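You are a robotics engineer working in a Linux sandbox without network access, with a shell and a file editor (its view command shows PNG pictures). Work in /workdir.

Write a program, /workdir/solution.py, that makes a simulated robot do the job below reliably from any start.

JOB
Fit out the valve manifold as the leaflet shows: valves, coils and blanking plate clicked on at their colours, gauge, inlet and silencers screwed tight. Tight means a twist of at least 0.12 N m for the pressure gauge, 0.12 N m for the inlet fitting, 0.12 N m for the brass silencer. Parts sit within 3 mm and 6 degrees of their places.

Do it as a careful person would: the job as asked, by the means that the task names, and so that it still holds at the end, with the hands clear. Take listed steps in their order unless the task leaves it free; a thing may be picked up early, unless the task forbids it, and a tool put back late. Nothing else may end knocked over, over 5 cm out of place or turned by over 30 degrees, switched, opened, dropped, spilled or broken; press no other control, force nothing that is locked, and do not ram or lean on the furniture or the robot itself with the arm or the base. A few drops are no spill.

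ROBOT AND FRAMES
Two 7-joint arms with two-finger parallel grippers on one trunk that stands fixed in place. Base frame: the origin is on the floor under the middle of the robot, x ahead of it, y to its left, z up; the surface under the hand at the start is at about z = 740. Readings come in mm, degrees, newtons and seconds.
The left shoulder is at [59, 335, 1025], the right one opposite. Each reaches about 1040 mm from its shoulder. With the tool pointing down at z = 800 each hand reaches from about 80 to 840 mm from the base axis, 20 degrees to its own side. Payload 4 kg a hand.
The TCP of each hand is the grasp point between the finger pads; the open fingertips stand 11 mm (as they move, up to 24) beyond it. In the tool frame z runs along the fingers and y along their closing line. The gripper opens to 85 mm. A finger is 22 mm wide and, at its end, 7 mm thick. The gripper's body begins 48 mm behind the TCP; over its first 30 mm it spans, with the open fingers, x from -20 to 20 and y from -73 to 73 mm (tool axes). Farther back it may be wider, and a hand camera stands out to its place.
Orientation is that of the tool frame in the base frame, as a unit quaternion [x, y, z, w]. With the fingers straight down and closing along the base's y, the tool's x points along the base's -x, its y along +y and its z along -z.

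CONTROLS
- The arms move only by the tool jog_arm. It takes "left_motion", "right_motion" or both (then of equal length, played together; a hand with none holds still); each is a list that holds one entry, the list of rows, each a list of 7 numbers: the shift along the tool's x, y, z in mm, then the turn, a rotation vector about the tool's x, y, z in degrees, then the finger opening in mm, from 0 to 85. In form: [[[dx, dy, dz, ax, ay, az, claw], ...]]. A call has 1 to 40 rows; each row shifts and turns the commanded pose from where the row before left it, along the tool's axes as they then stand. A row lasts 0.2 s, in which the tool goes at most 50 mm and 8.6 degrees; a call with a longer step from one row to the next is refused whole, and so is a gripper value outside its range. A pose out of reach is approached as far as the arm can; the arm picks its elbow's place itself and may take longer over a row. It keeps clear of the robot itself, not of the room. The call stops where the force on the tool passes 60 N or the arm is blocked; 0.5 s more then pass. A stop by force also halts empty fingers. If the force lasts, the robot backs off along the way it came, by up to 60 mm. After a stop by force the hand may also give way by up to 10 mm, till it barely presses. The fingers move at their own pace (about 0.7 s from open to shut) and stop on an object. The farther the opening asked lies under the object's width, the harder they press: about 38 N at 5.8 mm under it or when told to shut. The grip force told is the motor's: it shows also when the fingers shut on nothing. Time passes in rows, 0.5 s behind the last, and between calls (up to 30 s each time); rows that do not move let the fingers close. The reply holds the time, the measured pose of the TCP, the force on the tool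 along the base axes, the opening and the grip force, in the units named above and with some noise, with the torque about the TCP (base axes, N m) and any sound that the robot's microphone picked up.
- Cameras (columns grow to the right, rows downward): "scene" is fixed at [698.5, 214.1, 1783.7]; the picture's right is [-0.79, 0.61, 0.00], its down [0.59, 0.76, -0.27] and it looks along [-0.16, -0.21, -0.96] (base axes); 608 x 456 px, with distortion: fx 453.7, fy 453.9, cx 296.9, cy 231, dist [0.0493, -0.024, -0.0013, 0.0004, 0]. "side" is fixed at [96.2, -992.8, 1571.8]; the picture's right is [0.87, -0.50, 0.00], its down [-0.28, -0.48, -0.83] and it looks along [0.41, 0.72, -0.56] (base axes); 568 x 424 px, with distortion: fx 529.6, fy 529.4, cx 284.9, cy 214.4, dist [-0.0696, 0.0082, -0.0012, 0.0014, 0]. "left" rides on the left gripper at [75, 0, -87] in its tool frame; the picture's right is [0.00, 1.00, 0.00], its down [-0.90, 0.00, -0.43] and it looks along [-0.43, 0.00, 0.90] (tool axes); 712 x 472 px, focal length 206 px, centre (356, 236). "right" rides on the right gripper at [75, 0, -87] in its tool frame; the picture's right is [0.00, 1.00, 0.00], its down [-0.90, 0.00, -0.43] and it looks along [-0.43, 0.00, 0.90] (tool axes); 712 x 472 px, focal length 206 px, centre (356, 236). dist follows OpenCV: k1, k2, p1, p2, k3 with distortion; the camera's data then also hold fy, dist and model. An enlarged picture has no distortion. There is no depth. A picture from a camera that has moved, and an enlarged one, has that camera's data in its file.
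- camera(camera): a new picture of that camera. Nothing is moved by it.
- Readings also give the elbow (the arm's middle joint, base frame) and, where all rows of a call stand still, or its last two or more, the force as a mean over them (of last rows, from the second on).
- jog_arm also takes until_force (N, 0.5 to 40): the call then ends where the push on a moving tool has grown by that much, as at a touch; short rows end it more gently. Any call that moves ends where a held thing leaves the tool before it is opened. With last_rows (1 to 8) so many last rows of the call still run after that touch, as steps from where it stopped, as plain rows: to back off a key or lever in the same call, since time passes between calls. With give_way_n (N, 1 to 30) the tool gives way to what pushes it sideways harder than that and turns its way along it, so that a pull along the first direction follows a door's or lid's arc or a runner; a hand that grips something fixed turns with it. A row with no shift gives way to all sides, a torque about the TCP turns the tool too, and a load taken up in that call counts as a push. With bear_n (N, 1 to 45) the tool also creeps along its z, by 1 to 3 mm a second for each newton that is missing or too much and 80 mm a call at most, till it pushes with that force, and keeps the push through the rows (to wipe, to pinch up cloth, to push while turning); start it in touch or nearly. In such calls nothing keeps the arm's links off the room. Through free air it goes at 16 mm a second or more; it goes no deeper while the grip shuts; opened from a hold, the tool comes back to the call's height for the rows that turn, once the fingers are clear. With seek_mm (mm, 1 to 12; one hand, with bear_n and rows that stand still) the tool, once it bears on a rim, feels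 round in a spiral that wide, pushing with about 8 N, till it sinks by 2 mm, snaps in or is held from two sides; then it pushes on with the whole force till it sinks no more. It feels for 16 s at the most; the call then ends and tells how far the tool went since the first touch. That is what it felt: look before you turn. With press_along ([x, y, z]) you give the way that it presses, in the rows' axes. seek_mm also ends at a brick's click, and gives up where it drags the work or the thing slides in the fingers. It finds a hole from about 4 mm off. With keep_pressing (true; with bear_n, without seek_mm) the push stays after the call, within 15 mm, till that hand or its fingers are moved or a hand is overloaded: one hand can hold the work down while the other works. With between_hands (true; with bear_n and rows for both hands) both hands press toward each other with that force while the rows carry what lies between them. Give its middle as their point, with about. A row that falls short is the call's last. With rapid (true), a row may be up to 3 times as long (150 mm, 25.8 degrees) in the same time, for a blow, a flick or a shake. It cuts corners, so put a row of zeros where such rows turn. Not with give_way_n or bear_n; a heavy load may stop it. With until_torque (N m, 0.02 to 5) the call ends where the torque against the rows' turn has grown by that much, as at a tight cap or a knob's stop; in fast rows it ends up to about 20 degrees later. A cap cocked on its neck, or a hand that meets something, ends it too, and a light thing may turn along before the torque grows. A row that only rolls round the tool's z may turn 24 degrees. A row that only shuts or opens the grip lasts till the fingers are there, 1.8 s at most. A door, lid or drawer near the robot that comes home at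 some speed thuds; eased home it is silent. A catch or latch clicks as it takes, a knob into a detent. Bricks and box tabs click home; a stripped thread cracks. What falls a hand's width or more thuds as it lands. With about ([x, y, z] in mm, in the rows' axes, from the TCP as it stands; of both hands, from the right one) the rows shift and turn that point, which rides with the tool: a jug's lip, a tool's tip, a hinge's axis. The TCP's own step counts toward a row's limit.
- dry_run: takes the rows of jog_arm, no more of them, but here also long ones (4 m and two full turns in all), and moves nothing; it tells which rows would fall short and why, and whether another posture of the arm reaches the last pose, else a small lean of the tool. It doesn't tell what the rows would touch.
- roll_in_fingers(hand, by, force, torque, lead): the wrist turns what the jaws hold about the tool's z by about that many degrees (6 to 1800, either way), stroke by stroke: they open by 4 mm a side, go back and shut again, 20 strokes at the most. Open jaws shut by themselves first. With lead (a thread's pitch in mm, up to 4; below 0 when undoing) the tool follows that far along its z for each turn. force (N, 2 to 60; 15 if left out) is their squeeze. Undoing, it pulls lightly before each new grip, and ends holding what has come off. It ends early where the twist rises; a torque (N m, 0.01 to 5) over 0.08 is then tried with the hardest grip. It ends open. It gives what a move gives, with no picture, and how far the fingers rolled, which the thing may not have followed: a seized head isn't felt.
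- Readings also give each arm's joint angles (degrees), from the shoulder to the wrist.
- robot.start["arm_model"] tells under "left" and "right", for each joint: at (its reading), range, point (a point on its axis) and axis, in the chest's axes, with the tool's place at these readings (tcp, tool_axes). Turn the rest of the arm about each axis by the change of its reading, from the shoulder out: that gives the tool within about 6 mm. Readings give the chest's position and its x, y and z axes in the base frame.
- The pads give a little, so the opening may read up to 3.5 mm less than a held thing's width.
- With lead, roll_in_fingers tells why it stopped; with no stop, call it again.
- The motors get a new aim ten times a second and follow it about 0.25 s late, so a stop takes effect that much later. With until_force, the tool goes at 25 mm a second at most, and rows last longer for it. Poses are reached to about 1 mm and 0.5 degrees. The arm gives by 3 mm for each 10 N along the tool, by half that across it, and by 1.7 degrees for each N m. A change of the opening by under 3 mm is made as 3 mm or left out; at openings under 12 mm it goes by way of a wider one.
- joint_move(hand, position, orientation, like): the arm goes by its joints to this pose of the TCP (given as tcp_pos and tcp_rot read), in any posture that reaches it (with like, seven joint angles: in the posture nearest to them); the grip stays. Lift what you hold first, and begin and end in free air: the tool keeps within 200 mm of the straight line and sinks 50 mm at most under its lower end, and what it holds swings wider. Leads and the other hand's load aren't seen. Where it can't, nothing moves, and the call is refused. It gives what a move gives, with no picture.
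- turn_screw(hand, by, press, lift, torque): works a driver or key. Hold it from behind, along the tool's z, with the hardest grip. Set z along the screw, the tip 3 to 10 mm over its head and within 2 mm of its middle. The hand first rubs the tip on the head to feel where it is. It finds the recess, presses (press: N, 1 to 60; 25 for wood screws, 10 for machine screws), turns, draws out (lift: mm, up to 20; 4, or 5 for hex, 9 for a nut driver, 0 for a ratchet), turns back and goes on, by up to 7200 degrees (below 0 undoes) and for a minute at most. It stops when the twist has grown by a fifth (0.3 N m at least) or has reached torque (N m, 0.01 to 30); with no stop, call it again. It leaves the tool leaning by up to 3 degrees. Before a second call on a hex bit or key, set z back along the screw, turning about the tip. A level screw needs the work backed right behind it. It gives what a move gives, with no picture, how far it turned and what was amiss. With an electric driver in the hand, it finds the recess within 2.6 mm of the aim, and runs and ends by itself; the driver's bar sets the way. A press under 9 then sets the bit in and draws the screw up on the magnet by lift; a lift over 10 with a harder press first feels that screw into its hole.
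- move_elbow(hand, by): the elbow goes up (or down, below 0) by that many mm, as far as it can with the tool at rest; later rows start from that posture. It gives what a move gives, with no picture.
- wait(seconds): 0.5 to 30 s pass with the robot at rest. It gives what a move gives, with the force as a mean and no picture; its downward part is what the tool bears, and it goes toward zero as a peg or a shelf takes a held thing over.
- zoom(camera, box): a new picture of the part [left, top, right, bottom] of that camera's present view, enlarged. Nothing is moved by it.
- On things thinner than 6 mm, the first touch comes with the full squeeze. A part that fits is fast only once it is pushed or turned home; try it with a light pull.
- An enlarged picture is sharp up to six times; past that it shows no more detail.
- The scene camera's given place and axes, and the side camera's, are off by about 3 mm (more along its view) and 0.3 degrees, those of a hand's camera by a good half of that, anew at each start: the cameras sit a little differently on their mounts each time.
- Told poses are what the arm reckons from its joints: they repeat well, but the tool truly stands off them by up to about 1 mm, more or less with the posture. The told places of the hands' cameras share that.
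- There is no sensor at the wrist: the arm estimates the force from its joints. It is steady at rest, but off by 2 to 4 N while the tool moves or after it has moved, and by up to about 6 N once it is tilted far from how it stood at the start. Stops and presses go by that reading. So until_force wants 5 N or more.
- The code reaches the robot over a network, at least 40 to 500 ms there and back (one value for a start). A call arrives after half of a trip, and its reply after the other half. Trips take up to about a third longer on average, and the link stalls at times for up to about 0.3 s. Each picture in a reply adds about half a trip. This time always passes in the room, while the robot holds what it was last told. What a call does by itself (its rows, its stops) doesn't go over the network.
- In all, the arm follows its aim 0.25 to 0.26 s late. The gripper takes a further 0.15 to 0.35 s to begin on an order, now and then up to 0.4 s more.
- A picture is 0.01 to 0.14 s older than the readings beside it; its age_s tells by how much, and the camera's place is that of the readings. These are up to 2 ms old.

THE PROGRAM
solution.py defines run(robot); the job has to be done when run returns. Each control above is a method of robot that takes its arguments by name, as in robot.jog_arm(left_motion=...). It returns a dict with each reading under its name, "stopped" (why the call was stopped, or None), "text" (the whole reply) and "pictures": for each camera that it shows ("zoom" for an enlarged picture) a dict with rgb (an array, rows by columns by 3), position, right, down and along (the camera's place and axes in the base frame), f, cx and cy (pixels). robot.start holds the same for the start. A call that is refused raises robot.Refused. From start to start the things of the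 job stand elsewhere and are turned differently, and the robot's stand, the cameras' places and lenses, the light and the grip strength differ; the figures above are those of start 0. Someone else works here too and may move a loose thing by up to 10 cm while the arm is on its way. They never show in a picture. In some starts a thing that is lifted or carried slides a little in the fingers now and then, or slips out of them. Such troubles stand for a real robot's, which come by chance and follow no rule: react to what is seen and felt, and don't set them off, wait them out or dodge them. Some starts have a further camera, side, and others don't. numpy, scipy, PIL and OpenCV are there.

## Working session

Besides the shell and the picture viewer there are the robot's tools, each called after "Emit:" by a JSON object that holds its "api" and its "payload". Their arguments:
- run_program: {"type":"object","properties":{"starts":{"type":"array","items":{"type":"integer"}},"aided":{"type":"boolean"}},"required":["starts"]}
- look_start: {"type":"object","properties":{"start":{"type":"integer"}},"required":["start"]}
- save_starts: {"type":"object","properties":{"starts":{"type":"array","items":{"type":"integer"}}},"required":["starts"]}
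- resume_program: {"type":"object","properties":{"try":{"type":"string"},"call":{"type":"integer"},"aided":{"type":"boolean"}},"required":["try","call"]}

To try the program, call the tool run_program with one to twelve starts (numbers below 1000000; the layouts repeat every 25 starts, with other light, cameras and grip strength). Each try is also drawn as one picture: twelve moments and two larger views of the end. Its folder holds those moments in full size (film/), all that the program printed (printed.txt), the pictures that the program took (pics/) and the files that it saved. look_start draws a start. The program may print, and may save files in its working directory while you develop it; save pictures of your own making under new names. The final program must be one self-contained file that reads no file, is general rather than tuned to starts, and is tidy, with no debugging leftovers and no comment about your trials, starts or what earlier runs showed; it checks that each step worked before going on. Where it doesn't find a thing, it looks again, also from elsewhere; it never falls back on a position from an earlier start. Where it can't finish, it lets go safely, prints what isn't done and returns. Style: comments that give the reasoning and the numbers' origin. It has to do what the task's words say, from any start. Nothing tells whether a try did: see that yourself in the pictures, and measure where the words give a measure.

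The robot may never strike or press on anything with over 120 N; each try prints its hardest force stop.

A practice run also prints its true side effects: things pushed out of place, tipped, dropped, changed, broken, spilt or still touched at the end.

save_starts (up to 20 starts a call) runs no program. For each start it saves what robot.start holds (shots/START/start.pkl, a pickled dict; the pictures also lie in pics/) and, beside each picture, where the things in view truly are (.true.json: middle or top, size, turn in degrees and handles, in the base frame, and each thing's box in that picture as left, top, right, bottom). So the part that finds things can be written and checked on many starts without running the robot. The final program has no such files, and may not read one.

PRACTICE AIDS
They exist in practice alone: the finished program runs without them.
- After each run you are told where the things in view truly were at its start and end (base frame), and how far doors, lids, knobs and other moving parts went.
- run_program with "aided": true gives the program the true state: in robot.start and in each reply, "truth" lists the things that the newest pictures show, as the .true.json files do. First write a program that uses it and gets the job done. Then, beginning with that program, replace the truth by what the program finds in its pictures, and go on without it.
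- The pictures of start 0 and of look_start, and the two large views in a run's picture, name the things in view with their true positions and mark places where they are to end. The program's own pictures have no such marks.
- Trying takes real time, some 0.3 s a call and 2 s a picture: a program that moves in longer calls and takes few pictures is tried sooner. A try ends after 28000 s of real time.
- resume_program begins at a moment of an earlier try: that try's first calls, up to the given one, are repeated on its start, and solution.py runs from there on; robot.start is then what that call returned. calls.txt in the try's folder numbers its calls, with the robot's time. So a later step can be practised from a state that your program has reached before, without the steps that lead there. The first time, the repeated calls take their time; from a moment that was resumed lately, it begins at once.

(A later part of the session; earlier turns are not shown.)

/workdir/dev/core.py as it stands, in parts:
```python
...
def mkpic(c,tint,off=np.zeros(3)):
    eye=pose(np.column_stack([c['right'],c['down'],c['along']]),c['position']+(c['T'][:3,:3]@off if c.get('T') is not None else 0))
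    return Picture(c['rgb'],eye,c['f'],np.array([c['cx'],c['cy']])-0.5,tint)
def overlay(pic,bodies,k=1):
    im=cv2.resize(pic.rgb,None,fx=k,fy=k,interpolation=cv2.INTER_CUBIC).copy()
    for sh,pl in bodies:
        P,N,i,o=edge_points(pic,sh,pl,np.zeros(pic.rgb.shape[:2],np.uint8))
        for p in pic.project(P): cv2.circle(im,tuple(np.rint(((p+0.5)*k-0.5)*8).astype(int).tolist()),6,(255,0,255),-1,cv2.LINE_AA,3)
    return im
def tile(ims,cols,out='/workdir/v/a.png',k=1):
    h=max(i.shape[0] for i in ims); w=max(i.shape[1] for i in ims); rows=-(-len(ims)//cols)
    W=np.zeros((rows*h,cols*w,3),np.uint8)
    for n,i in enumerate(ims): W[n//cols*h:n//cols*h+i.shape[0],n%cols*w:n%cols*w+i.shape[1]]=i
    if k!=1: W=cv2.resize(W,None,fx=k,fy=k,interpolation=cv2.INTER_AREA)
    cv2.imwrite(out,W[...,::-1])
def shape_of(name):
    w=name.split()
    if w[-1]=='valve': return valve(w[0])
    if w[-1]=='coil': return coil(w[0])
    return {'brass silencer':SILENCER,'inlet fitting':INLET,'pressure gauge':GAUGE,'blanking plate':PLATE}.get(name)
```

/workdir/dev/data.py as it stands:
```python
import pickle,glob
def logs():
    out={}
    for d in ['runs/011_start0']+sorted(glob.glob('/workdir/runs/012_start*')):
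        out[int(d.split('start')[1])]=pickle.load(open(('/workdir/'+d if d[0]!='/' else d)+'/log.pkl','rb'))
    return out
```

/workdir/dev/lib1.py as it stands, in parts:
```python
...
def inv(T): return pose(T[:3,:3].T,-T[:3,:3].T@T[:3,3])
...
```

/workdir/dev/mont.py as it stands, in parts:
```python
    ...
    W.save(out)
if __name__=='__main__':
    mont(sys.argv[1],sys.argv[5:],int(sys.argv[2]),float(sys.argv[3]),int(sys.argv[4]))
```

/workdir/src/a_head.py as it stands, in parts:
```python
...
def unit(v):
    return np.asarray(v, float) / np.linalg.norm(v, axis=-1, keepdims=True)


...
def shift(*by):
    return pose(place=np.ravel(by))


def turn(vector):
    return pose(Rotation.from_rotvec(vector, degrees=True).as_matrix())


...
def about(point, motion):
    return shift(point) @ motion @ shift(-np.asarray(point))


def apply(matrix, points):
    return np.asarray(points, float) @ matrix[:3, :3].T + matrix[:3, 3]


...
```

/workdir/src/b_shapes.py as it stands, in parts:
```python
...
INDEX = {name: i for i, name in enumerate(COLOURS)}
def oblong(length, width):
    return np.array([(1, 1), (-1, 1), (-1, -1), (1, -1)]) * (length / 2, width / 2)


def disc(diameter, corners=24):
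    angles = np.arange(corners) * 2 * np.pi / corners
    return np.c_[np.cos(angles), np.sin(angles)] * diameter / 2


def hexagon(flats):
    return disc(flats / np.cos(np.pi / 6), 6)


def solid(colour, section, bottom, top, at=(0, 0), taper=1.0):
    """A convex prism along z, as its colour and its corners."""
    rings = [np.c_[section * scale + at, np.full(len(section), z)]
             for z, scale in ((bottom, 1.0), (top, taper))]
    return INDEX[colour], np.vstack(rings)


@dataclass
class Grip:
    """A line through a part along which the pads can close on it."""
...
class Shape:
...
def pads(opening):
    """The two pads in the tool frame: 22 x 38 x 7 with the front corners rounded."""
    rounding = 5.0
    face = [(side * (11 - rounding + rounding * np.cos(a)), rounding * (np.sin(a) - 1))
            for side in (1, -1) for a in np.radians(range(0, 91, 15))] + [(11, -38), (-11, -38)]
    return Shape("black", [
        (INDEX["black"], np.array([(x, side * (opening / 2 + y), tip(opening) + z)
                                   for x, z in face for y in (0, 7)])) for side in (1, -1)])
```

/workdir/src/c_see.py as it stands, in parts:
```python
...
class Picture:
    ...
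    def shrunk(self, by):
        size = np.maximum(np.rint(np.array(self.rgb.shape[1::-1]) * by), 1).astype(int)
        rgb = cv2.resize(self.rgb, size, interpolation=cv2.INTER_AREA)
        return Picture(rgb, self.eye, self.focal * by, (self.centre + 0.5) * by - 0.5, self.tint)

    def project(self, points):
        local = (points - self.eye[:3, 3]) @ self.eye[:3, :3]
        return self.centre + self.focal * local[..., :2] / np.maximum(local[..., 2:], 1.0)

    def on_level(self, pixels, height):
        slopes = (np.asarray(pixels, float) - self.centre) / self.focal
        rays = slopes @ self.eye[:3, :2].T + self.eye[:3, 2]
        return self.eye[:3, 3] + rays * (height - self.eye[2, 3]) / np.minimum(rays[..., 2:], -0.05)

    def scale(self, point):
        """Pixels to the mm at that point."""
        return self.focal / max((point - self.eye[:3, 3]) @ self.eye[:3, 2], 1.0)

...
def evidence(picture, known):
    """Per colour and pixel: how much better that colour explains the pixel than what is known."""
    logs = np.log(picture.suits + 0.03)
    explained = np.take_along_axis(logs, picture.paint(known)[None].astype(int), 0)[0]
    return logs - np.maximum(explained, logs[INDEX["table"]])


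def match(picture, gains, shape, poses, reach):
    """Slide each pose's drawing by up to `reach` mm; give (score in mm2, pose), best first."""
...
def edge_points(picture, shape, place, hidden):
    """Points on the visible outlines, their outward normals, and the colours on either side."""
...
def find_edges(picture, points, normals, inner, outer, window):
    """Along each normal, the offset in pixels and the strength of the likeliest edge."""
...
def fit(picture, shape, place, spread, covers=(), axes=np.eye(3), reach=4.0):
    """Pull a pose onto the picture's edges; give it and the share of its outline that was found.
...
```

View /workdir/v/a.png

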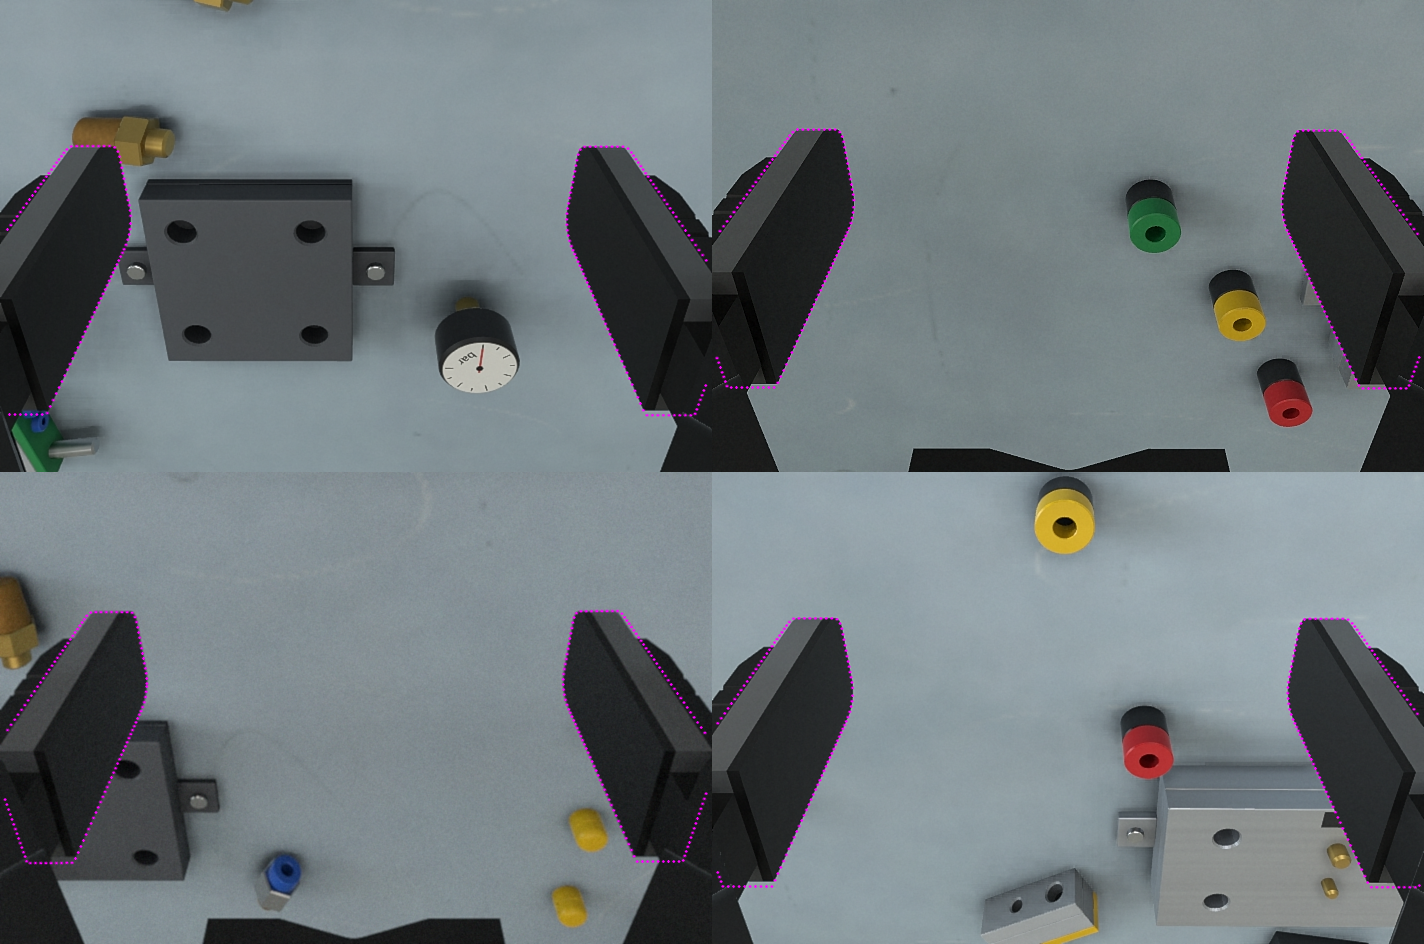

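```bash
cd /workdir && cat > dev/t0.py <<'E'
import sys; sys.path.insert(0,'/workdir/dev')
from core import *
from data import logs
L=logs(); np.set_printoptions(precision=4)
for n in (1,8):
  for k,c in L[n].items():
    T=c['T']; R=np.column_stack([c['right'],c['down'],c['along']])
    print(n,k[:12],c['side'],c['position'],np.round(T[:3,:3].T@(c['position']-T[:3,3]),2),c['along'],T[:3,:3].T@c['along'],(T[:3,:3].T@c['right'])[0].round(4),c['age_s'])
E
python dev/t0.py; cat runs/012_start1/pics/$(ls runs/012_start1/pics | grep json | tail -1) | head -c 600; ls runs/012_start1/pics | head -20
```

```text
1 survey_left left [ 503.2  229.3 1196.4] [ 74.81  -1.18 -87.18] [ 0.5539  0.0032 -0.8326] [-0.4303  0.0012  0.9027] 0.0009 0.042
1 survey_right right [ 504.6 -269.4 1195.3] [ 75.    0.2 -86.6] [ 0.5484  0.0008 -0.8362] [-0.4317  0.0008  0.902 ] 0.0014 0.05
1 fingers_left left [304.6 330.  988.2] [ 75.18  -0.38 -88.25] [ 0.4284 -0.0006 -0.9037] [-0.4302  0.0012  0.9028] 0.002 0.025
1 fingers_righ right [ 305.4 -348.7  987. ] [ 74.6    0.25 -86.8 ] [ 0.4307 -0.0037 -0.9025] [-0.4307  0.0016  0.9025] 0.0025 0.023
1 part0_green  right [ 434.  -307.9  949.8] [ 74.87   0.1  -86.85] [ 0.4285 -0.0039 -0.9036] [-0.4303  0.0006  0.9027] 0.0014 0.022
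1 part1_yellow right [ 494.3 -259.6  950.1] [ 74.78   0.05 -86.95] [ 0.4287 -0.0038 -0.9034] [-0.4305  0.0015  0.9025] 0.0027 0.053
1 part2_red co right [ 507.7 -225.2  913.6] [ 74.89   0.34 -86.81] [ 0.7134  0.0003 -0.7008] [-0.4301  0.0026  0.9028] 0.0032 0.042
1 part3_yellow right [577.1 -95.5 929.8] [ 74.8    0.32 -86.78] [ 0.7128  0.0011 -0.7014] [-0.4294  0.0023  0.9032] 0.0017 0.041
1 part4_blanki right [556.1 -45.3 908.6] [ 74.82   0.12 -87.  ] [ 0.7133  0.0006 -0.7009] [-0.43    0.0018  0.9029] 0.002 0.029
1 part5_red va left [556.6  28.6 912.3] [ 75.05  -0.54 -88.15] [ 0.7131  0.0035 -0.701 ] [-0.4298  0.0012  0.9029] 0.0018 0.042
1 part6_inlet  left [384.   63.2 948.9] [ 74.97  -0.35 -88.35] [ 0.4338  0.0017 -0.901 ] [-0.4284 -0.0002  0.9036] 0.0021 0.032
1 part7_green  left [540.4 143.  912.9] [ 74.41  -0.63 -87.92] [ 0.7104  0.0021 -0.7038] [-0.4298  0.0016  0.9029] 0.0003 0.032
1 part8_brass  left [386.6 226.  948. ] [ 74.82  -0.02 -88.15] [ 0.4303  0.0041 -0.9027] [-0.4285  0.0006  0.9036] 0.0009 0.055
1 part9_brass  left [310.  269.5 947.6] [ 75.42  -0.02 -88.25] [ 0.4314  0.0034 -0.9021] [-0.4296 -0.0001  0.903 ] 0.0007 0.043
1 part10_press left [501.  391.6 956.6] [ 74.9   -0.45 -88.4 ] [ 0.4306  0.0011 -0.9025] [-0.4306  0.0002  0.9025] 0.0007 0.043
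8 survey_left left [ 503.4  230.2 1196.8] [ 75.47  -0.14 -87.95] [ 0.5484  0.0023 -0.8362] [-0.4299  0.0021  0.9029] -0.0012 0.027
8 survey_right right [ 503.4 -270.7 1195.6] [ 75.39  -0.34 -86.66] [ 0.5482  0.0029 -0.8363] [-0.4315  0.0004  0.9021] 0.0008 0.038
8 fingers_left left [304.4 329.6 988.3] [ 75.68  -0.07 -88.45] [ 0.4283  0.004  -0.9036] [-0.4301  0.0013  0.9027] -0.0003 0.027
8 fingers_righ right [ 304.1 -349.4  986.5] [ 75.58  -0.57 -86.85] [ 0.4344 -0.0041 -0.9006] [-0.429   0.0022  0.9032] 0.0004 0.02
8 part0_green  right [ 360.3 -379.   950.4] [ 75.25  -0.68 -87.1 ] [ 0.4273  0.0023 -0.9041] [-0.4309  0.0014  0.9024] 0.0009 0.026
8 part1_red co right [ 396.3 -286.   950.2] [ 74.95  -0.55 -86.9 ] [ 0.4272  0.0014 -0.9042] [-0.4308  0.0023  0.9025] 0.0008 0.032
8 part2_yellow right [ 562.8 -208.2  911.5] [ 75.5   -0.9  -86.61] [ 0.7149  0.0009 -0.6993] [-0.432   0.0009  0.9019] -0.0004 0.027
8 part3_red va right [ 597.5 -100.7  911.1] [ 75.4   -0.5  -86.57] [ 0.7147  0.0011 -0.6994] [-0.4318  0.0011  0.9019] -0.0005 0.029
8 part4_yellow right [372.8 -93.9 949.6] [ 74.8   -0.75 -87.  ] [ 0.4289 -0.0002 -0.9034] [-0.4289  0.0017  0.9034] -0.0002 0.033
8 part5_blanki right [570.5 -63.6 908.6] [ 75.38  -0.89 -86.67] [ 0.7127 -0.0022 -0.7015] [-0.431   0.0011  0.9024] 0.0004 0.046
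8 part7_inlet  left [579.6  14.6 912.6] [ 74.69   0.77 -88.23] [ 0.7133 -0.0009 -0.7009] [-0.43    0.0019  0.9029] 0.001 0.04
8 part8_green  left [584.4 117.4 912.6] [ 75.3   -0.05 -88.03] [ 0.7134 -0.0008 -0.7008] [-0.4301  0.0008  0.9028] -0.001 0.019
8 part9_brass  left [297.8 162.4 948. ] [ 74.95   0.25 -88.3 ] [ 0.4321  0.0001 -0.9019] [-0.4285  0.001   0.9036] 0.0001 0.045
8 part10_brass left [442.6 206.1 948.2] [ 75.52   0.05 -88.15] [ 0.432  -0.0001 -0.9019] [-0.4302  0.0008  0.9028] -0.0005 0.016
8 part11_press left [532.7 262.3 921.2] [ 75.19   0.02 -88.41] [ 0.7104 -0.0008 -0.7038] [-0.4298  0.0004  0.9029] -0.0007 0.046
{"position": [501.0, 391.6, 956.6], "right": [-0.0027, 1.0, -0.0001], "down": [0.9025, 0.0025, 0.4306], "along": [0.4306, 0.0011, -0.9025], "f": 825.5, "cx": 360.0, "cy": 304.0, "age_s": 0.043}000_left.json
000_left.png
000_right.json
000_right.png
000_scene.json
000_scene.png
000_side.json
000_side.png
003_zoom.json
003_zoom.png
004_zoom.json
004_zoom.png
007_zoom.json
007_zoom.png
009_zoom.json
009_zoom.png
011_zoom.json
011_zoom.png
014_zoom.json
014_zoom.png
```

```bash
cd /workdir && python - <<'E'
import re
s=open('src/b_shapes.py').read()
s=s.replace("[(11, -38), (-11, -38)]","[(11, -37), (-11, -37)]").replace("for y in (0, 7)])","for y in (0, 7.5)])").replace("22 x 38 x 7 with","22 x 37 x 7.5 with")
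open('src/b_shapes.py','w').write(s)
E
cat >> src/c_see.py <<'E'

def resting_guesses(picture, gains, shape, pixel, level, reach):
    """The best few ways for the shape to rest on that level around that pixel."""
    guesses = []
    for rest in shape.rests:
        height = apply(rest, shape.middle)[2]
        spot = picture.on_level(pixel, level + height) - Z * height
        upright = abs(rest[2, 2]) > 0.99
        yaws = range(0, 360 // shape.sides if upright else 360, 15 if shape.sides > 1 else 10)
        ranked = match(picture, gains, shape, [shift(spot) @ turn(Z * yaw) @ rest for yaw in yaws], reach)
        # The runner-up is the best of those that point another way.
        guesses += ranked[:1] + [guess for guess in ranked if gap(guess[1], ranked[0][1])[1] > 50][:1]
    return sorted(guesses, key=lambda guess: -guess[0])

E
cat > dev/t2.py <<'E'
import sys; sys.path.insert(0,'/workdir/dev')
from core import *
from data import logs
import time,pickle
L=logs(); ims=[]; out=[]
for n,l in L.items():
  tint={};off={}
  for side in('left','right'):
    tint[side]=np.median(l['survey_'+side]['rgb'].reshape(-1,3),0)
    c=l['fingers_'+side]; pl,q=fit(mkpic(c,tint[side]),pads(c['w']),c['T'],(3,3,3,0,0,0),axes=c['T'][:3,:3],reach=5)
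    off[side]=-(inv(c['T'])@pl)[:3,3]
  for k,c in l.items():
    if not k.startswith('part'): continue
    t=c['truth']; sh=shape_of(t['name']); pic=mkpic(c,tint[c['side']],off[c['side']]); t0=time.time()
    C=np.array(t['centre']); sm=pic.shrunk(0.9/pic.scale(C))
    g=resting_guesses(sm,evidence(sm,[]),sh,sm.project(C+np.random.randn(3)*(4,4,0)),t['foot_top_z'][0] if t['foot_top_z'][0]>745 else 740,15)
    res=[]
    for sc,pl in g[:3]:
        pl,q=fit(pic,sh,pl,(5,5,0.3,0,0,15)); res.append((q,sc,pl))
    q,sc,pl=res[0]
    cs=apply(pl,sh.corners); lo,hi=sh.corners.min(0),sh.corners.max(0)
    e=apply(pl,(lo+hi)/2)-C
    print(n,c['side'][0],'%-15s'%t['name'],'err',e,'tilt %3.0f/%3d'%(np.degrees(np.arccos(pl[2,2])),t['tilt']),' | '.join('%.2f %4.0f'%r[:2] for r in res),'%.1fs'%(time.time()-t0))
    out.append((n,k,pl,q,tint[c['side']],off[c['side']],e))
    if n in(1,8): ims.append(overlay(pic,[(sh,pl)])[236-170:236+170,356-150:356+150])
tile(ims,6); pickle.dump(out,open('/workdir/v/fits.pkl','wb'))
E
python dev/t2.py
```

```text
0 r green coil      err [-0.19  0.18 -0.03] tilt   0/  0 0.67 1900 | 0.33 1466 | 0.20 1284 0.1s
0 r red coil        err [-0.03  0.18 -0.03] tilt   0/  0 0.68 2035 | 0.36 1544 | 0.19 1335 0.1s
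0 r yellow valve    err [-1.17 -0.49 -0.28] tilt  90/ 90 0.51 1803 | 0.40 1299 | 0.35 1256 1.1s
0 r yellow coil     err [-0.15 -0.48 -0.03] tilt   0/  0 0.69 1857 | 0.18 1383 | 0.22 1264 0.1s
0 r blanking plate  err [-0.72 -0.01 -0.18] tilt   0/  0 0.66 2857 | 0.58 2733 | 0.58 2733 0.4s
0 r red valve       err [-1.73 -0.47 -0.13] tilt  90/ 90 0.38 2114 | 0.29 1568 | 0.22 1304 1.1s
0 r inlet fitting   err [-0.72 -0.1  -0.08] tilt  90/ 90 0.71  813 | 0.24  237 | 0.16  112 0.2s
0 l green valve     err [ 0.04 -0.43 -0.25] tilt  90/ 90 0.44 2443 | 0.34 1638 | 0.24  921 0.9s
0 l brass silencer  err [ 0.12 -0.04  0.13] tilt  99/ 93 0.53 2143 | 0.17 1378 | 0.21 1271 0.1s
0 l brass silencer  err [ 0.1  -0.43  0.12] tilt  99/ 98 0.56 2122 | 0.19 1565 | 0.23 1487 0.1s
0 l pressure gauge  err [ 1.35 -0.2   0.33] tilt   0/  0 0.62 1956 | 0.16  548 | 0.14   39 0.2s
1 r green coil      err [ 0.09 -0.38 -0.12] tilt   0/  0 0.77 1829 | 0.24 1311 | 0.25 1184 0.1s
1 r yellow coil     err [-0.22 -0.5  -0.09] tilt   0/  0 0.75 1753 | 0.25 1264 | 0.26 1176 0.1s
1 r red coil        err [-0.28  0.39 -0.04] tilt   0/  0 0.70 2087 | 0.32 1592 | 0.20 1367 0.1s
1 r yellow valve    err [-0.67 -0.17 -0.15] tilt   0/  0 0.63 3168 | 0.54 2158 | 0.25 2123 0.9s
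1 r blanking plate  err [ 0.41 -0.4  -0.06] tilt   0/  0 0.65 1937 | 0.66 1745 | 0.66 1745 0.4s
1 l red valve       err [-0.07 -0.73 -0.1 ] tilt  90/ 90 0.43 2425 | 0.33 1783 | 0.23 1287 1.0s
1 l inlet fitting   err [ 1.04  0.13 -0.03] tilt  90/ 90 0.52 1003 | 0.22  454 | 0.21  324 0.1s
1 l green valve     err [1.57 0.17 0.01] tilt  90/ 90 0.45 1986 | 0.34 1313 | 0.21 1034 1.0s
1 l brass silencer  err [ 0.6  -0.91  0.17] tilt  99/ 98 0.51 2161 | 0.25 1656 | 0.16 1214 0.1s
1 l brass silencer  err [-0.09 -0.29  0.13] tilt  99/ 98 0.54 2174 | 0.25 1732 | 0.14 1241 0.1s
1 l pressure gauge  err [1.44 0.08 0.2 ] tilt   0/  0 0.77  781 | 0.22 -552 | 0.18 -618 0.2s
2 r green coil      err [ 0.48  0.39 -0.09] tilt   0/  0 0.79 1832 | 0.21 1315 | 0.22 1209 0.1s
2 r yellow valve    err [-0.19  0.18  0.11] tilt  90/ 90 0.53 1210 | 0.47 1177 | 0.17  106 1.1s
2 r yellow coil     err [-0.03  0.42 -0.06] tilt   0/  0 0.74 1836 | 0.24 1294 | 0.23 1201 0.1s
2 r red coil        err [ 0.11  0.2  -0.08] tilt   0/  0 0.79 2000 | 0.26 1476 | 0.16 1323 0.1s
2 r blanking plate  err [ 0.62  0.09 -0.34] tilt   0/  0 0.69 3073 | 0.74 2924 | 0.74 2924 0.4s
2 r red valve       err [-1.14 -0.14 -0.14] tilt  90/ 90 0.50 2195 | 0.37 1639 | 0.39 1543 1.0s
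2 l green valve     err [ 0.5   0.4  -0.05] tilt  90/ 90 0.50 1049 | 0.32  834 | 0.27  404 1.1s
2 l brass silencer  err [-0.9   0.64  0.14] tilt  99/ 98 0.47 1957 | 0.22 1404 | 0.17 1285 0.1s
2 l pressure gauge  err [0.43 0.52 0.34] tilt   0/  0 0.52 1837 | 0.15  909 | 0.14  832 0.2s
2 l brass silencer  err [-0.97  0.24  0.15] tilt  99/ 98 0.56 2104 | 0.24 1785 | 0.40 1594 0.1s
2 l inlet fitting   err [-0.03  0.37 -0.01] tilt  90/ 90 0.50 1091 | 0.31  855 | 0.27  325 0.1s
3 r green coil      err [ 0.33  0.39 -0.06] tilt   0/  0 0.71 2063 | 0.31 1540 | 0.20 1377 0.1s
3 r yellow coil     err [ 0.51 -0.72 -0.05] tilt   0/  0 0.74 1853 | 0.18 1314 | 0.21 1181 0.1s
3 r yellow valve    err [-0.11 -0.   -0.08] tilt  90/ 90 0.43 2539 | 0.35 1860 | 0.24 1577 1.0s
3 r red coil        err [-0.2   0.31 -0.08] tilt   0/  0 0.84 1963 | 0.26 1427 | 0.18 1286 0.1s
3 r blanking plate  err [ 0.23  0.3  -0.2 ] tilt   0/  0 0.80 2385 | 0.82 2233 | 0.82 2233 0.4s
3 l red valve       err [-0.63  0.75 -0.16] tilt  90/ 90 0.47 1445 | 0.41 1393 | 0.28  415 1.0s
3 l inlet fitting   err [-0.5   1.46 -0.09] tilt  90/ 90 0.75  848 | 0.20  160 | 0.14   91 0.1s
3 l green valve     err [ 0.4   0.91 -0.02] tilt  90/ 90 0.48 1135 | 0.45 1096 | 0.25  -37 1.0s
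3 l brass silencer  err [0.23 0.54 0.13] tilt  99/ 98 0.51 2117 | 0.20 1486 | 0.21 1481 0.1s
3 l brass silencer  err [0.23 0.95 0.12] tilt  99/ 98 0.52 2264 | 0.19 1565 | 0.19 1442 0.1s
3 l pressure gauge  err [0.65 0.72 0.4 ] tilt   0/  0 0.63 1653 | 0.20  417 | 0.13  -43 0.2s
4 r green coil      err [-0.94 -0.8  -0.09] tilt   0/  0 0.78 1812 | 0.21 1288 | 0.19 1211 0.1s
4 r red coil        err [-1.42 -0.46 -0.04] tilt   0/  0 0.69 2086 | 0.34 1598 | 0.18 1362 0.1s
4 r yellow valve    err [-1.2  -0.61 -0.07] tilt  90/ 90 0.48 3618 | 0.37 2651 | 0.30 1176 1.0s
4 r yellow coil     err [-1.27 -0.88 -0.06] tilt   0/  0 0.74 1872 | 0.19 1322 | 0.21 1211 0.1s
4 r blanking plate  err [-0.74 -1.52 -0.1 ] tilt nan/  0 0.60 2391 | 0.59 2294 | 0.59 2294 0.4s
4 r red valve       err [-1.14 -1.   -0.09] tilt  90/ 90 0.42 1571 | 0.35 1495 | 0.24  828 1.0s
4 l green valve     err [-1.   -0.48 -0.15] tilt nan/  0 0.55 3492 | 0.49 2326 | 0.22 2046 0.9s
4 l brass silencer  err [-2.39 -0.34  0.15] tilt  99/ 98 0.52 2003 | 0.24 1567 | 0.26 1502 0.1s
4 l inlet fitting   err [-2.14 -0.69 -0.03] tilt  90/ 90 0.57  644 | 0.28  316 | 0.17  215 0.2s
4 l brass silencer  err [-0.66 -1.    0.17] tilt  99/ 98 0.47 2087 | 0.24 1476 | 0.18 1257 0.1s
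4 l pressure gauge  err [-0.49 -1.11  0.34] tilt   0/  0 0.49 2047 | 0.15 1235 | 0.15  994 0.1s
5 r red coil        err [ 1.21 -0.26 -0.05] tilt   0/  0 0.71 2270 | 0.35 1731 | 0.22 1444 0.1s
5 r green coil      err [ 0.09  0.02 -0.08] tilt   0/  0 0.79 1851 | 0.22 1321 | 0.20 1223 0.1s
5 r yellow valve    err [-0.7  -0.28  0.09] tilt  90/ 90 0.57 1166 | 0.50 1103 | 0.42  353 1.0s
5 r yellow coil     err [-0.03 -0.51 -0.05] tilt   0/  0 0.71 1807 | 0.17 1262 | 0.21 1165 0.1s
5 r blanking plate  err [ 1.06 -0.4  -0.21] tilt   0/  0 0.80 2097 | 0.83 1907 | 0.83 1907 0.4s
5 r red valve       err [ 0.61 -0.12  0.08] tilt  90/ 90 0.50 3510 | 0.41 2485 | 0.32 1144 1.0s
5 l inlet fitting   err [ 0.34  1.31 -0.04] tilt  90/ 90 0.56  923 | 0.17  185 | 0.16  184 0.1s
5 l green valve     err [ 1.48  1.21 -0.04] tilt  90/ 90 0.52 2766 | 0.38 1918 | 0.27  988 1.2s
5 l brass silencer  err [0.9  0.81 0.16] tilt  99/ 98 0.54 2312 | 0.23 1759 | 0.15 1215 0.1s
5 l pressure gauge  err [1.52 1.19 0.33] tilt   0/  0 0.59 1971 | 0.20  573 | 0.16   67 0.2s
5 l brass silencer  err [0.41 1.33 0.16] tilt  99/ 98 0.50 2053 | 0.19 1444 | 0.18 1341 0.1s
7 r green coil      err [ 1.2  -0.45 -0.05] tilt   0/  0 0.70 2011 | 0.28 1506 | 0.19 1330 0.1s
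7 r red coil        err [ 0.65 -0.1  -0.03] tilt   0/  0 0.68 2195 | 0.30 1678 | 0.19 1452 0.1s
7 r yellow coil     err [ 1.05 -0.49 -0.04] tilt   0/  0 0.67 1820 | 0.24 1325 | 0.23 1247 0.1s
7 r yellow valve    err [-0.13  0.2  -0.08] tilt  90/ 90 0.60 1319 | 0.56 1264 | 0.15  351 1.0s
7 r inlet fitting   err [-0.27  0.04 -0.02] tilt  90/ 90 0.50  721 | 0.27  353 | 0.17  137 0.2s
7 r blanking plate  err [ 0.88 -0.2  -0.12] tilt   0/  0 0.77 2298 | 0.71 2213 | 0.71 2213 0.4s
7 r red valve       err [ 1.66  0.09 -0.13] tilt  90/ 90 0.46 3543 | 0.39 2643 | 0.13 1441 1.0s
7 l brass silencer  err [-0.93 -1.33  0.16] tilt  99/ 98 0.51 2123 | 0.29 1826 | 0.19 1268 0.1s
7 l green valve     err [0.77 0.07 0.  ] tilt  90/ 90 0.48 3032 | 0.37 2098 | 0.29 1006 1.0s
7 l brass silencer  err [0.72 0.53 0.15] tilt  99/ 98 0.49 2061 | 0.21 1412 | 0.20 1364 0.1s
7 l pressure gauge  err [0.91 0.13 0.36] tilt   0/  0 0.54 2058 | 0.19 1249 | 0.14 1127 0.2s
8 r green coil      err [-0.04  0.95 -0.07] tilt   0/  0 0.77 1738 | 0.20 1260 | 0.20 1147 0.1s
8 r red coil        err [ 0.63  0.72 -0.05] tilt   0/  0 0.77 1973 | 0.22 1427 | 0.17 1292 0.1s
8 r yellow valve    err [-0.4   1.07  0.01] tilt  90/ 90 0.46 3773 | 0.35 2596 | 0.12 1330 1.0s
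8 r red valve       err [-2.16  1.21 -0.08] tilt  90/ 90 0.44 1475 | 0.37 1403 | 0.12 1142 1.0s
8 r yellow coil     err [-0.46  0.02 -0.04] tilt   0/  0 0.70 1745 | 0.22 1229 | 0.23 1132 0.1s
8 r blanking plate  err [-0.5   0.64 -0.21] tilt   0/  0 0.60 2265 | 0.37 2138 | 0.37 2138 0.4s
8 l inlet fitting   err [ 0.22  0.81 -0.07] tilt  90/ 90 0.66  829 | 0.18  163 | 0.18   23 0.1s
8 l green valve     err [1.06 0.58 0.02] tilt  90/ 90 0.42 1619 | 0.39 1071 | 0.26 1067 1.0s
8 l brass silencer  err [1.21 0.33 0.14] tilt  99/ 98 0.55 2174 | 0.25 1674 | 0.15 1246 0.1s
8 l brass silencer  err [0.87 0.29 0.17] tilt  99/ 98 0.57 2119 | 0.26 1758 | 0.16 1280 0.1s
8 l pressure gauge  err [ 1.43 -0.09  0.37] tilt   0/  0 0.63 1726 | 0.20  460 | 0.18   25 0.2s
9 r yellow coil     err [ 0.88 -0.87 -0.04] tilt   0/  0 0.65 1823 | 0.26 1326 | 0.24 1198 0.1s
9 r green coil      err [ 0.91 -0.37 -0.05] tilt   0/  0 0.68 1859 | 0.25 1382 | 0.25 1236 0.1s
9 r red coil        err [ 0.32 -0.27 -0.02] tilt   0/  0 0.69 2211 | 0.32 1655 | 0.20 1383 0.1s
9 r yellow valve    err [ 0.52 -1.47  0.02] tilt  90/ 90 0.47 1217 | 0.40 1192 | 0.26  102 1.0s
9 r blanking plate  err [-11.95  -4.31  -0.03] tilt 180/  0 0.52 2511 | 0.52 2511 | 0.72 2481 0.4s
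9 r red valve       err [-0.82 -0.67 -0.04] tilt  90/ 90 0.55 1355 | 0.51 1287 | 0.24  361 1.0s
9 r green valve     err [ 1.1  -0.38  0.06] tilt  90/ 90 0.50 3491 | 0.38 2495 | 0.33 1286 1.0s
9 r brass silencer  err [-0.79 -0.48  0.14] tilt  99/ 98 0.53 2082 | 0.24 1762 | 0.28 1588 0.1s
9 l inlet fitting   err [ 1.92  0.09 -0.02] tilt  90/ 90 0.49 1027 | 0.23  830 | 0.23  616 0.2s
9 l pressure gauge  err [1.92 0.78 0.35] tilt   0/  0 0.63 1737 | 0.20  620 | 0.13  145 0.2s
9 l brass silencer  err [0.89 0.34 0.13] tilt  99/ 98 0.55 2064 | 0.25 1743 | 0.21 1517 0.1s/workdir/dev/t2.py:23: RuntimeWarning: invalid value encountered in arccos
  print(n,c['side'][0],'%-15s'%t['name'],'err',e,'tilt %3.0f/%3d'%(np.degrees(np.arccos(pl[2,2])),t['tilt']),' | '.join('%.2f %4.0f'%r[:2] for r in res),'%.1fs'%(time.time()-t0))
```

View /workdir/v/a.png

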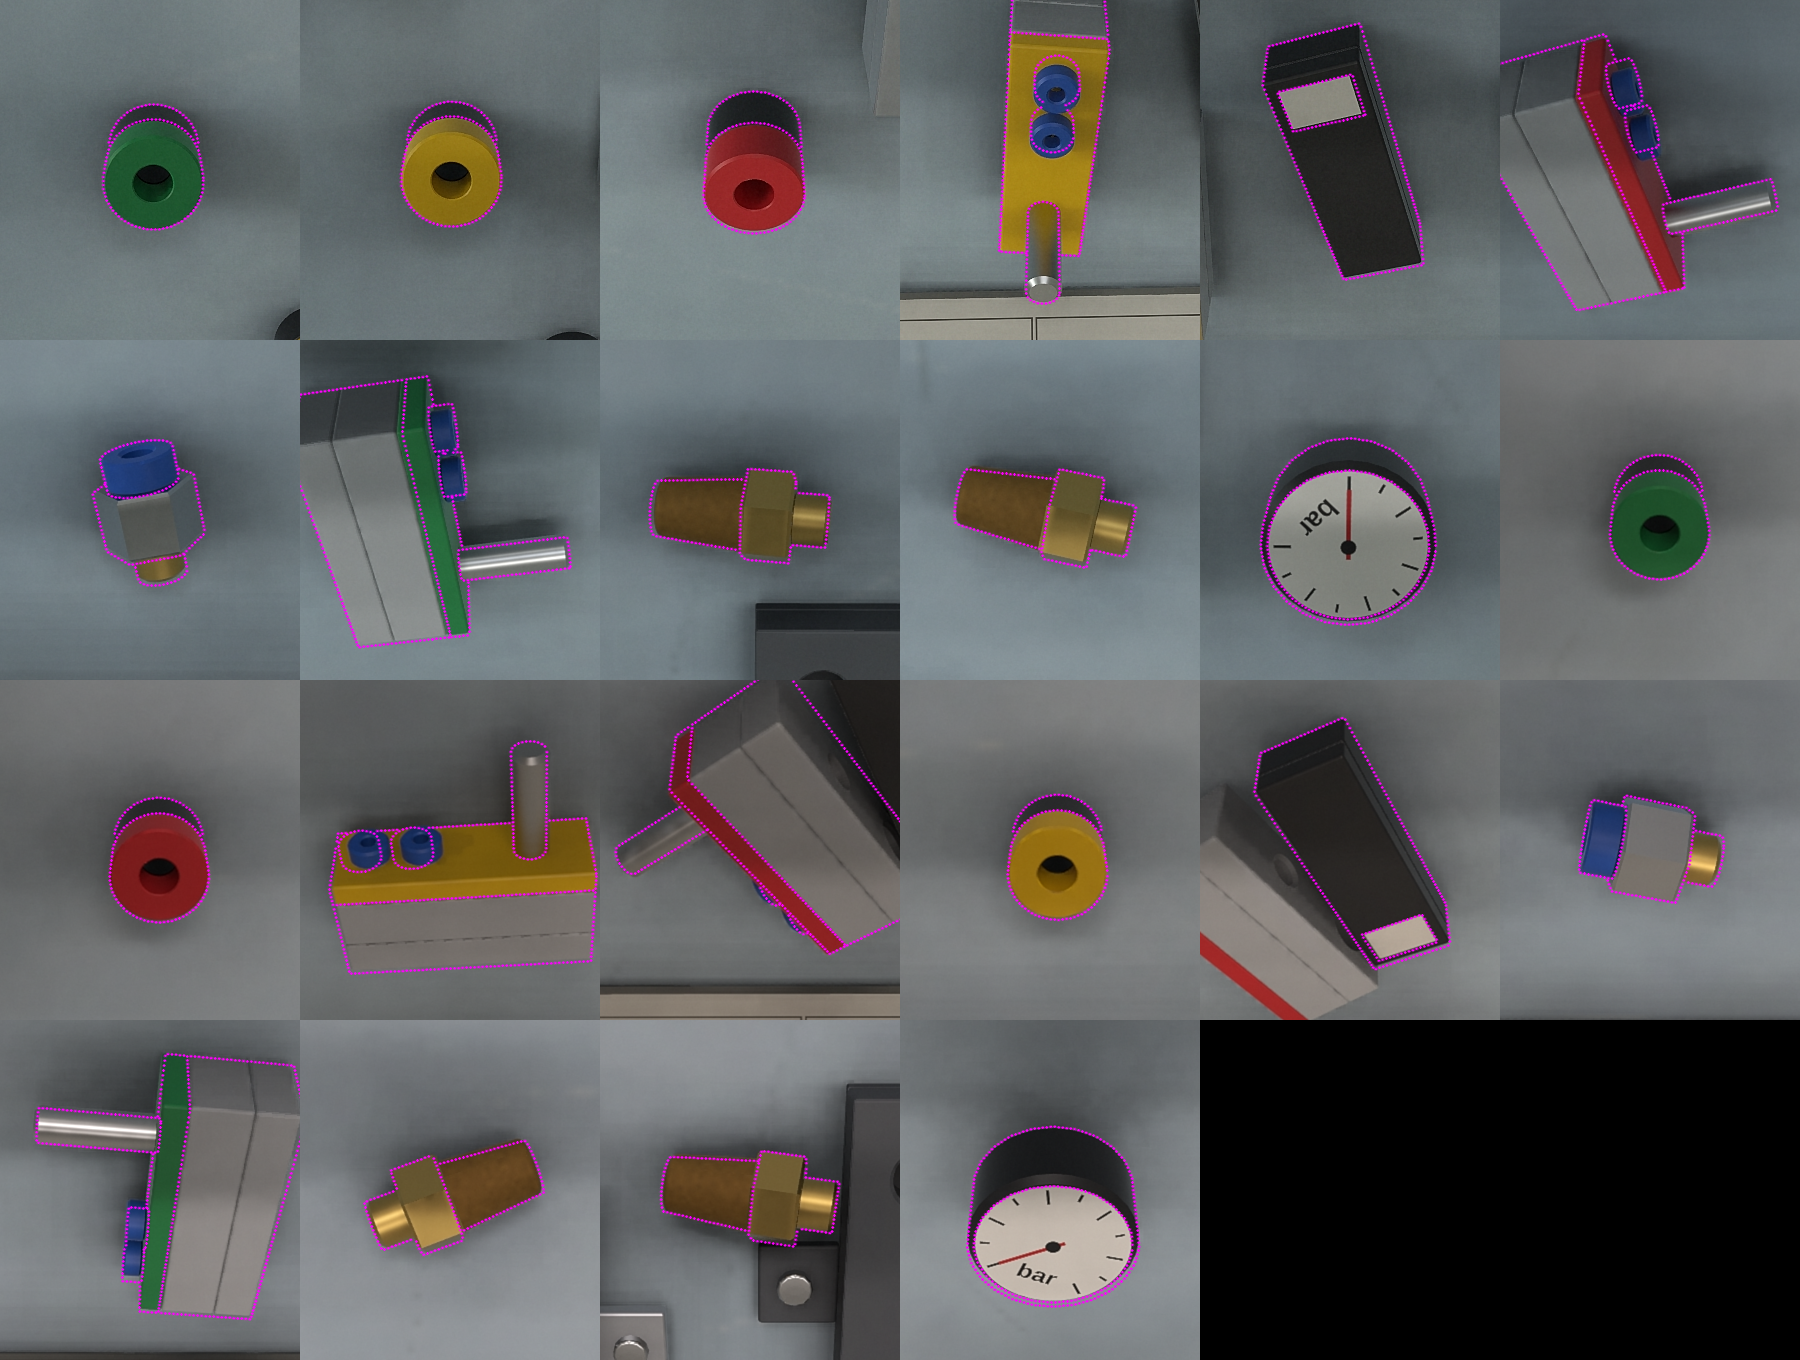

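```bash
cd /workdir && python - <<'E'
s=open('src/b_shapes.py').read()
old=s[s.index('def solid('):s.index('@dataclass\nclass Grip')]
new='''def solid(colour, section, bottom, top, at=(0, 0), taper=1.0, bevel=0.0):
    """A convex prism along z, as its colour and its corners."""
    inset = 1 - bevel / np.abs(section).max(0)
    rings = [(bottom, inset), (bottom + bevel, 1), (top - bevel, taper), (top, taper * inset)]
    return INDEX[colour], np.unique(np.vstack(
        [np.c_[section * scale + at, np.full(len(section), z)] for z, scale in rings]), axis=0)


'''
s=s.replace(old,new); open('src/b_shapes.py','w').write(s)
E
cat > dev/bundle.py <<'E'
import sys; sys.path.insert(0,'/workdir/dev')
from core import *
from data import logs
import pickle
def sdist(poly,P):
    s=np.roll(poly,-1,0)-poly; L=np.linalg.norm(s,axis=1); k=L>1e-6; n=unit(s[k][:,::-1]*(1,-1))
    return ((P[:,None]-poly[k])*n).sum(2).max(1)
def polys(pic,sh,pl):
    out=[]
    for c,V in sh.solids:
        px=pic.project(apply(pl,V)); out.append((c,px[cv2.convexHull(px.astype(np.float32),returnPoints=False)[:,0]]))
    return out
def bundle(build,p0,obs,iters=4,sig={},spread=(5,5,0.7,0.1,0.1,15)):
    # obs: [pic, pose, arg, covers]
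    names=list(p0); p=np.array([p0[k] for k in names],float); pr=np.array([sig.get(k,2.0) for k in names]); pp=p.copy()
    for it in range(iters):
        H=np.diag(1/pr**2); g=(pp-p)/pr**2; qs=[]; rr=[]
        for o in obs:
            pic,pl,arg=o[:3]; mk=lambda v:build(arg,**dict(zip(names,v)))
            sh=mk(p); pl,q=fit(pic,sh,pl,spread,reach=3); qs.append(q)
            P,N,i,ou=edge_points(pic,sh,pl,np.zeros(pic.rgb.shape[:2],np.uint8)); sc=pic.scale(P.mean(0))
            off,st=find_edges(pic,P,N,i,ou,(2.0 if it<2 else 0.8)*sc); M=pic.project(P)+off[:,None]*N
            D=np.array([np.where(i==c,abs(sdist(q_,pic.project(P))),99) for c,q_ in polys(pic,sh,pl)]); own=D.argmin(0)
            def res(sh,pl):
                r=np.zeros(len(M))
                for n,(c,q_) in enumerate(polys(pic,sh,pl)):
                    if (own==n).any(): r[own==n]=sdist(q_,M[own==n])
                return r/sc
            r=res(sh,pl); mid=apply(pl,sh.middle)
            Jp=np.array([(res(sh,(shift(e[:3]*0.05)@about(mid,turn(e[3:]*0.05)))@pl)-r)/0.05 for e in np.eye(6)]).T
            Jd=np.array([(res(mk(p+e*0.02),pl)-r)/0.02 for e in np.eye(len(p))]).T
            w=st/(1+(r/(1.0 if it<2 else 0.35))**2)**2/0.5**2
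            A=(Jp.T*w)@Jp+np.diag(1/np.square(spread)); B=(Jp.T*w)@Jd; Ai=inv(A)
            H+=(Jd.T*w)@Jd-B.T@Ai@B; g+=-(Jd.T*w)@r+B.T@Ai@((Jp.T*w)@r); rr.append(np.median(abs(r[st>0.4])))
        p+=np.linalg.solve(H,g)
    print('q %.2f res %.3f'%(np.mean(qs),np.mean(rr)),' '.join('%s=%.2f(%.2f)'%(k,v,s) for k,v,s in zip(names,p,np.sqrt(np.diag(inv(H))))))
    return build(obs[0][2],**dict(zip(names,p)))
if __name__=='__main__':
    L=logs(); F=pickle.load(open('/workdir/v/fits.pkl','rb'))
    def obs(word): return [[mkpic(L[n][k],tint,off),pl,k.split('_')[1].split()[0]] for n,k,pl,q,tint,off,e in F if word in k and abs(e).max()<4]
    bundle(lambda c,d,d2,h1,h,b:Shape(c,[solid('black',disc(d2),0,h1,bevel=b),solid(c,disc(d),h1,h,bevel=b)]),dict(d=24,d2=24,h1=13,h=26,b=0.5),obs('coil'))
    bundle(lambda c,l,w,h1,h,pd,ph,p1,p2,sd,sx,sh,b,sb:Shape(c,[solid('grey',oblong(l,w),0,h1,bevel=b),solid(c,oblong(l,w),h1,h,bevel=b),solid('blue',disc(pd),h,ph,(p1,0),bevel=b),solid('blue',disc(pd),h,ph,(p2,0),bevel=b),solid('grey',disc(sd),h,sh,(sx,0),bevel=sb)]),
      dict(l=64,w=22,h1=25,h=30,pd=10,ph=35,p1=-23.5,p2=-10.5,sd=8,sx=17,sh=58,b=0.5,sb=1),obs('valve'))
    bundle(lambda c,l,w,h,b,a,bb,x:Shape('black',[solid('black',oblong(l,w),0,h,bevel=b),solid('white',oblong(a,bb),h,h,(x,0))]),dict(l=64,w=22,h=16,b=0.5,a=11,bb=17,x=-24),obs('plate'))
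    bundle(lambda c,sd,sb,z1,af,z2,d,d2,h,b:Shape('brown',[solid('brass',disc(sd),0,z1,bevel=sb),solid('brass',hexagon(af),z1,z2,bevel=b),solid('brown',disc(d),z2,h,taper=d2/d,bevel=b)]),dict(sd=13,sb=1,z1=9,af=21,z2=20,d=18,d2=14,h=43,b=0.5),obs('silencer'))
    bundle(lambda c,sd,sb,z1,af,z2,d,h,b:Shape('blue',[solid('brass',disc(sd),0,z1,bevel=sb),solid('grey',hexagon(af),z1,z2,bevel=b),solid('blue',disc(d),z2,h,bevel=b)]),dict(sd=13,sb=1,z1=9,af=22,z2=25,d=18,h=33,b=0.5),obs('inlet'))
    bundle(lambda c,d,z1,h,dd,b,hd:Shape('black',[solid('black',disc(d,48),z1,h,bevel=b),solid('white',disc(dd,48),h+hd,h+hd)]),dict(d=40,z1=19,h=39,dd=37,b=0.5,hd=0.3),obs('gauge'),sig=dict(hd=0.01))
E
python dev/bundle.py
```

```text
q 0.85 res 0.041 d=23.97(0.09) d2=23.86(0.11) h1=13.84(0.14) h=25.25(1.31) b=0.04(0.71)
q 0.76 res 0.063 l=63.48(0.06) w=21.75(0.05) h1=23.99(0.03) h=29.93(0.05) pd=10.22(0.07) ph=34.90(0.06) p1=-22.96(0.06) p2=-10.00(0.06) sd=9.05(0.04) sx=17.00(0.04) sh=58.09(0.11) b=0.39(0.03) sb=1.38(0.12)
q 0.90 res 0.036 l=63.53(0.14) w=21.63(0.07) h=16.54(0.14) b=0.64(0.08) a=10.43(0.08) bb=16.36(0.09) x=-24.01(0.06)
q 0.67 res 0.059 sd=12.49(0.09) sb=1.30(0.14) z1=9.33(0.10) af=20.74(0.06) z2=20.72(0.09) d=18.63(0.11) d2=14.91(0.10) h=42.59(0.10) b=0.61(0.09)
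q 0.73 res 0.070 sd=12.56(0.13) sb=1.11(0.19) z1=9.07(0.14) af=21.60(0.08) z2=24.71(0.12) d=17.66(0.11) h=32.81(0.13) b=0.47(0.11)
q 0.87 res 0.033 d=39.86(0.28) z1=18.81(1.14) h=38.67(0.99) dd=36.42(0.25) b=1.22(0.13) hd=0.30(0.01)
```

```bash
cd /workdir && python - <<'E'
import sys; sys.path.insert(0,'/workdir/dev')
from core import *
import pickle
l=pickle.load(open('runs/004_start0/log.pkl','rb'))
tile([l[k]['rgb'] for k in('man_r','man_m_obl','man_l','gauge_obl','rvalve_obl','gvalve_obl')],3,k=0.85)
E
```

```text
(no output)
```

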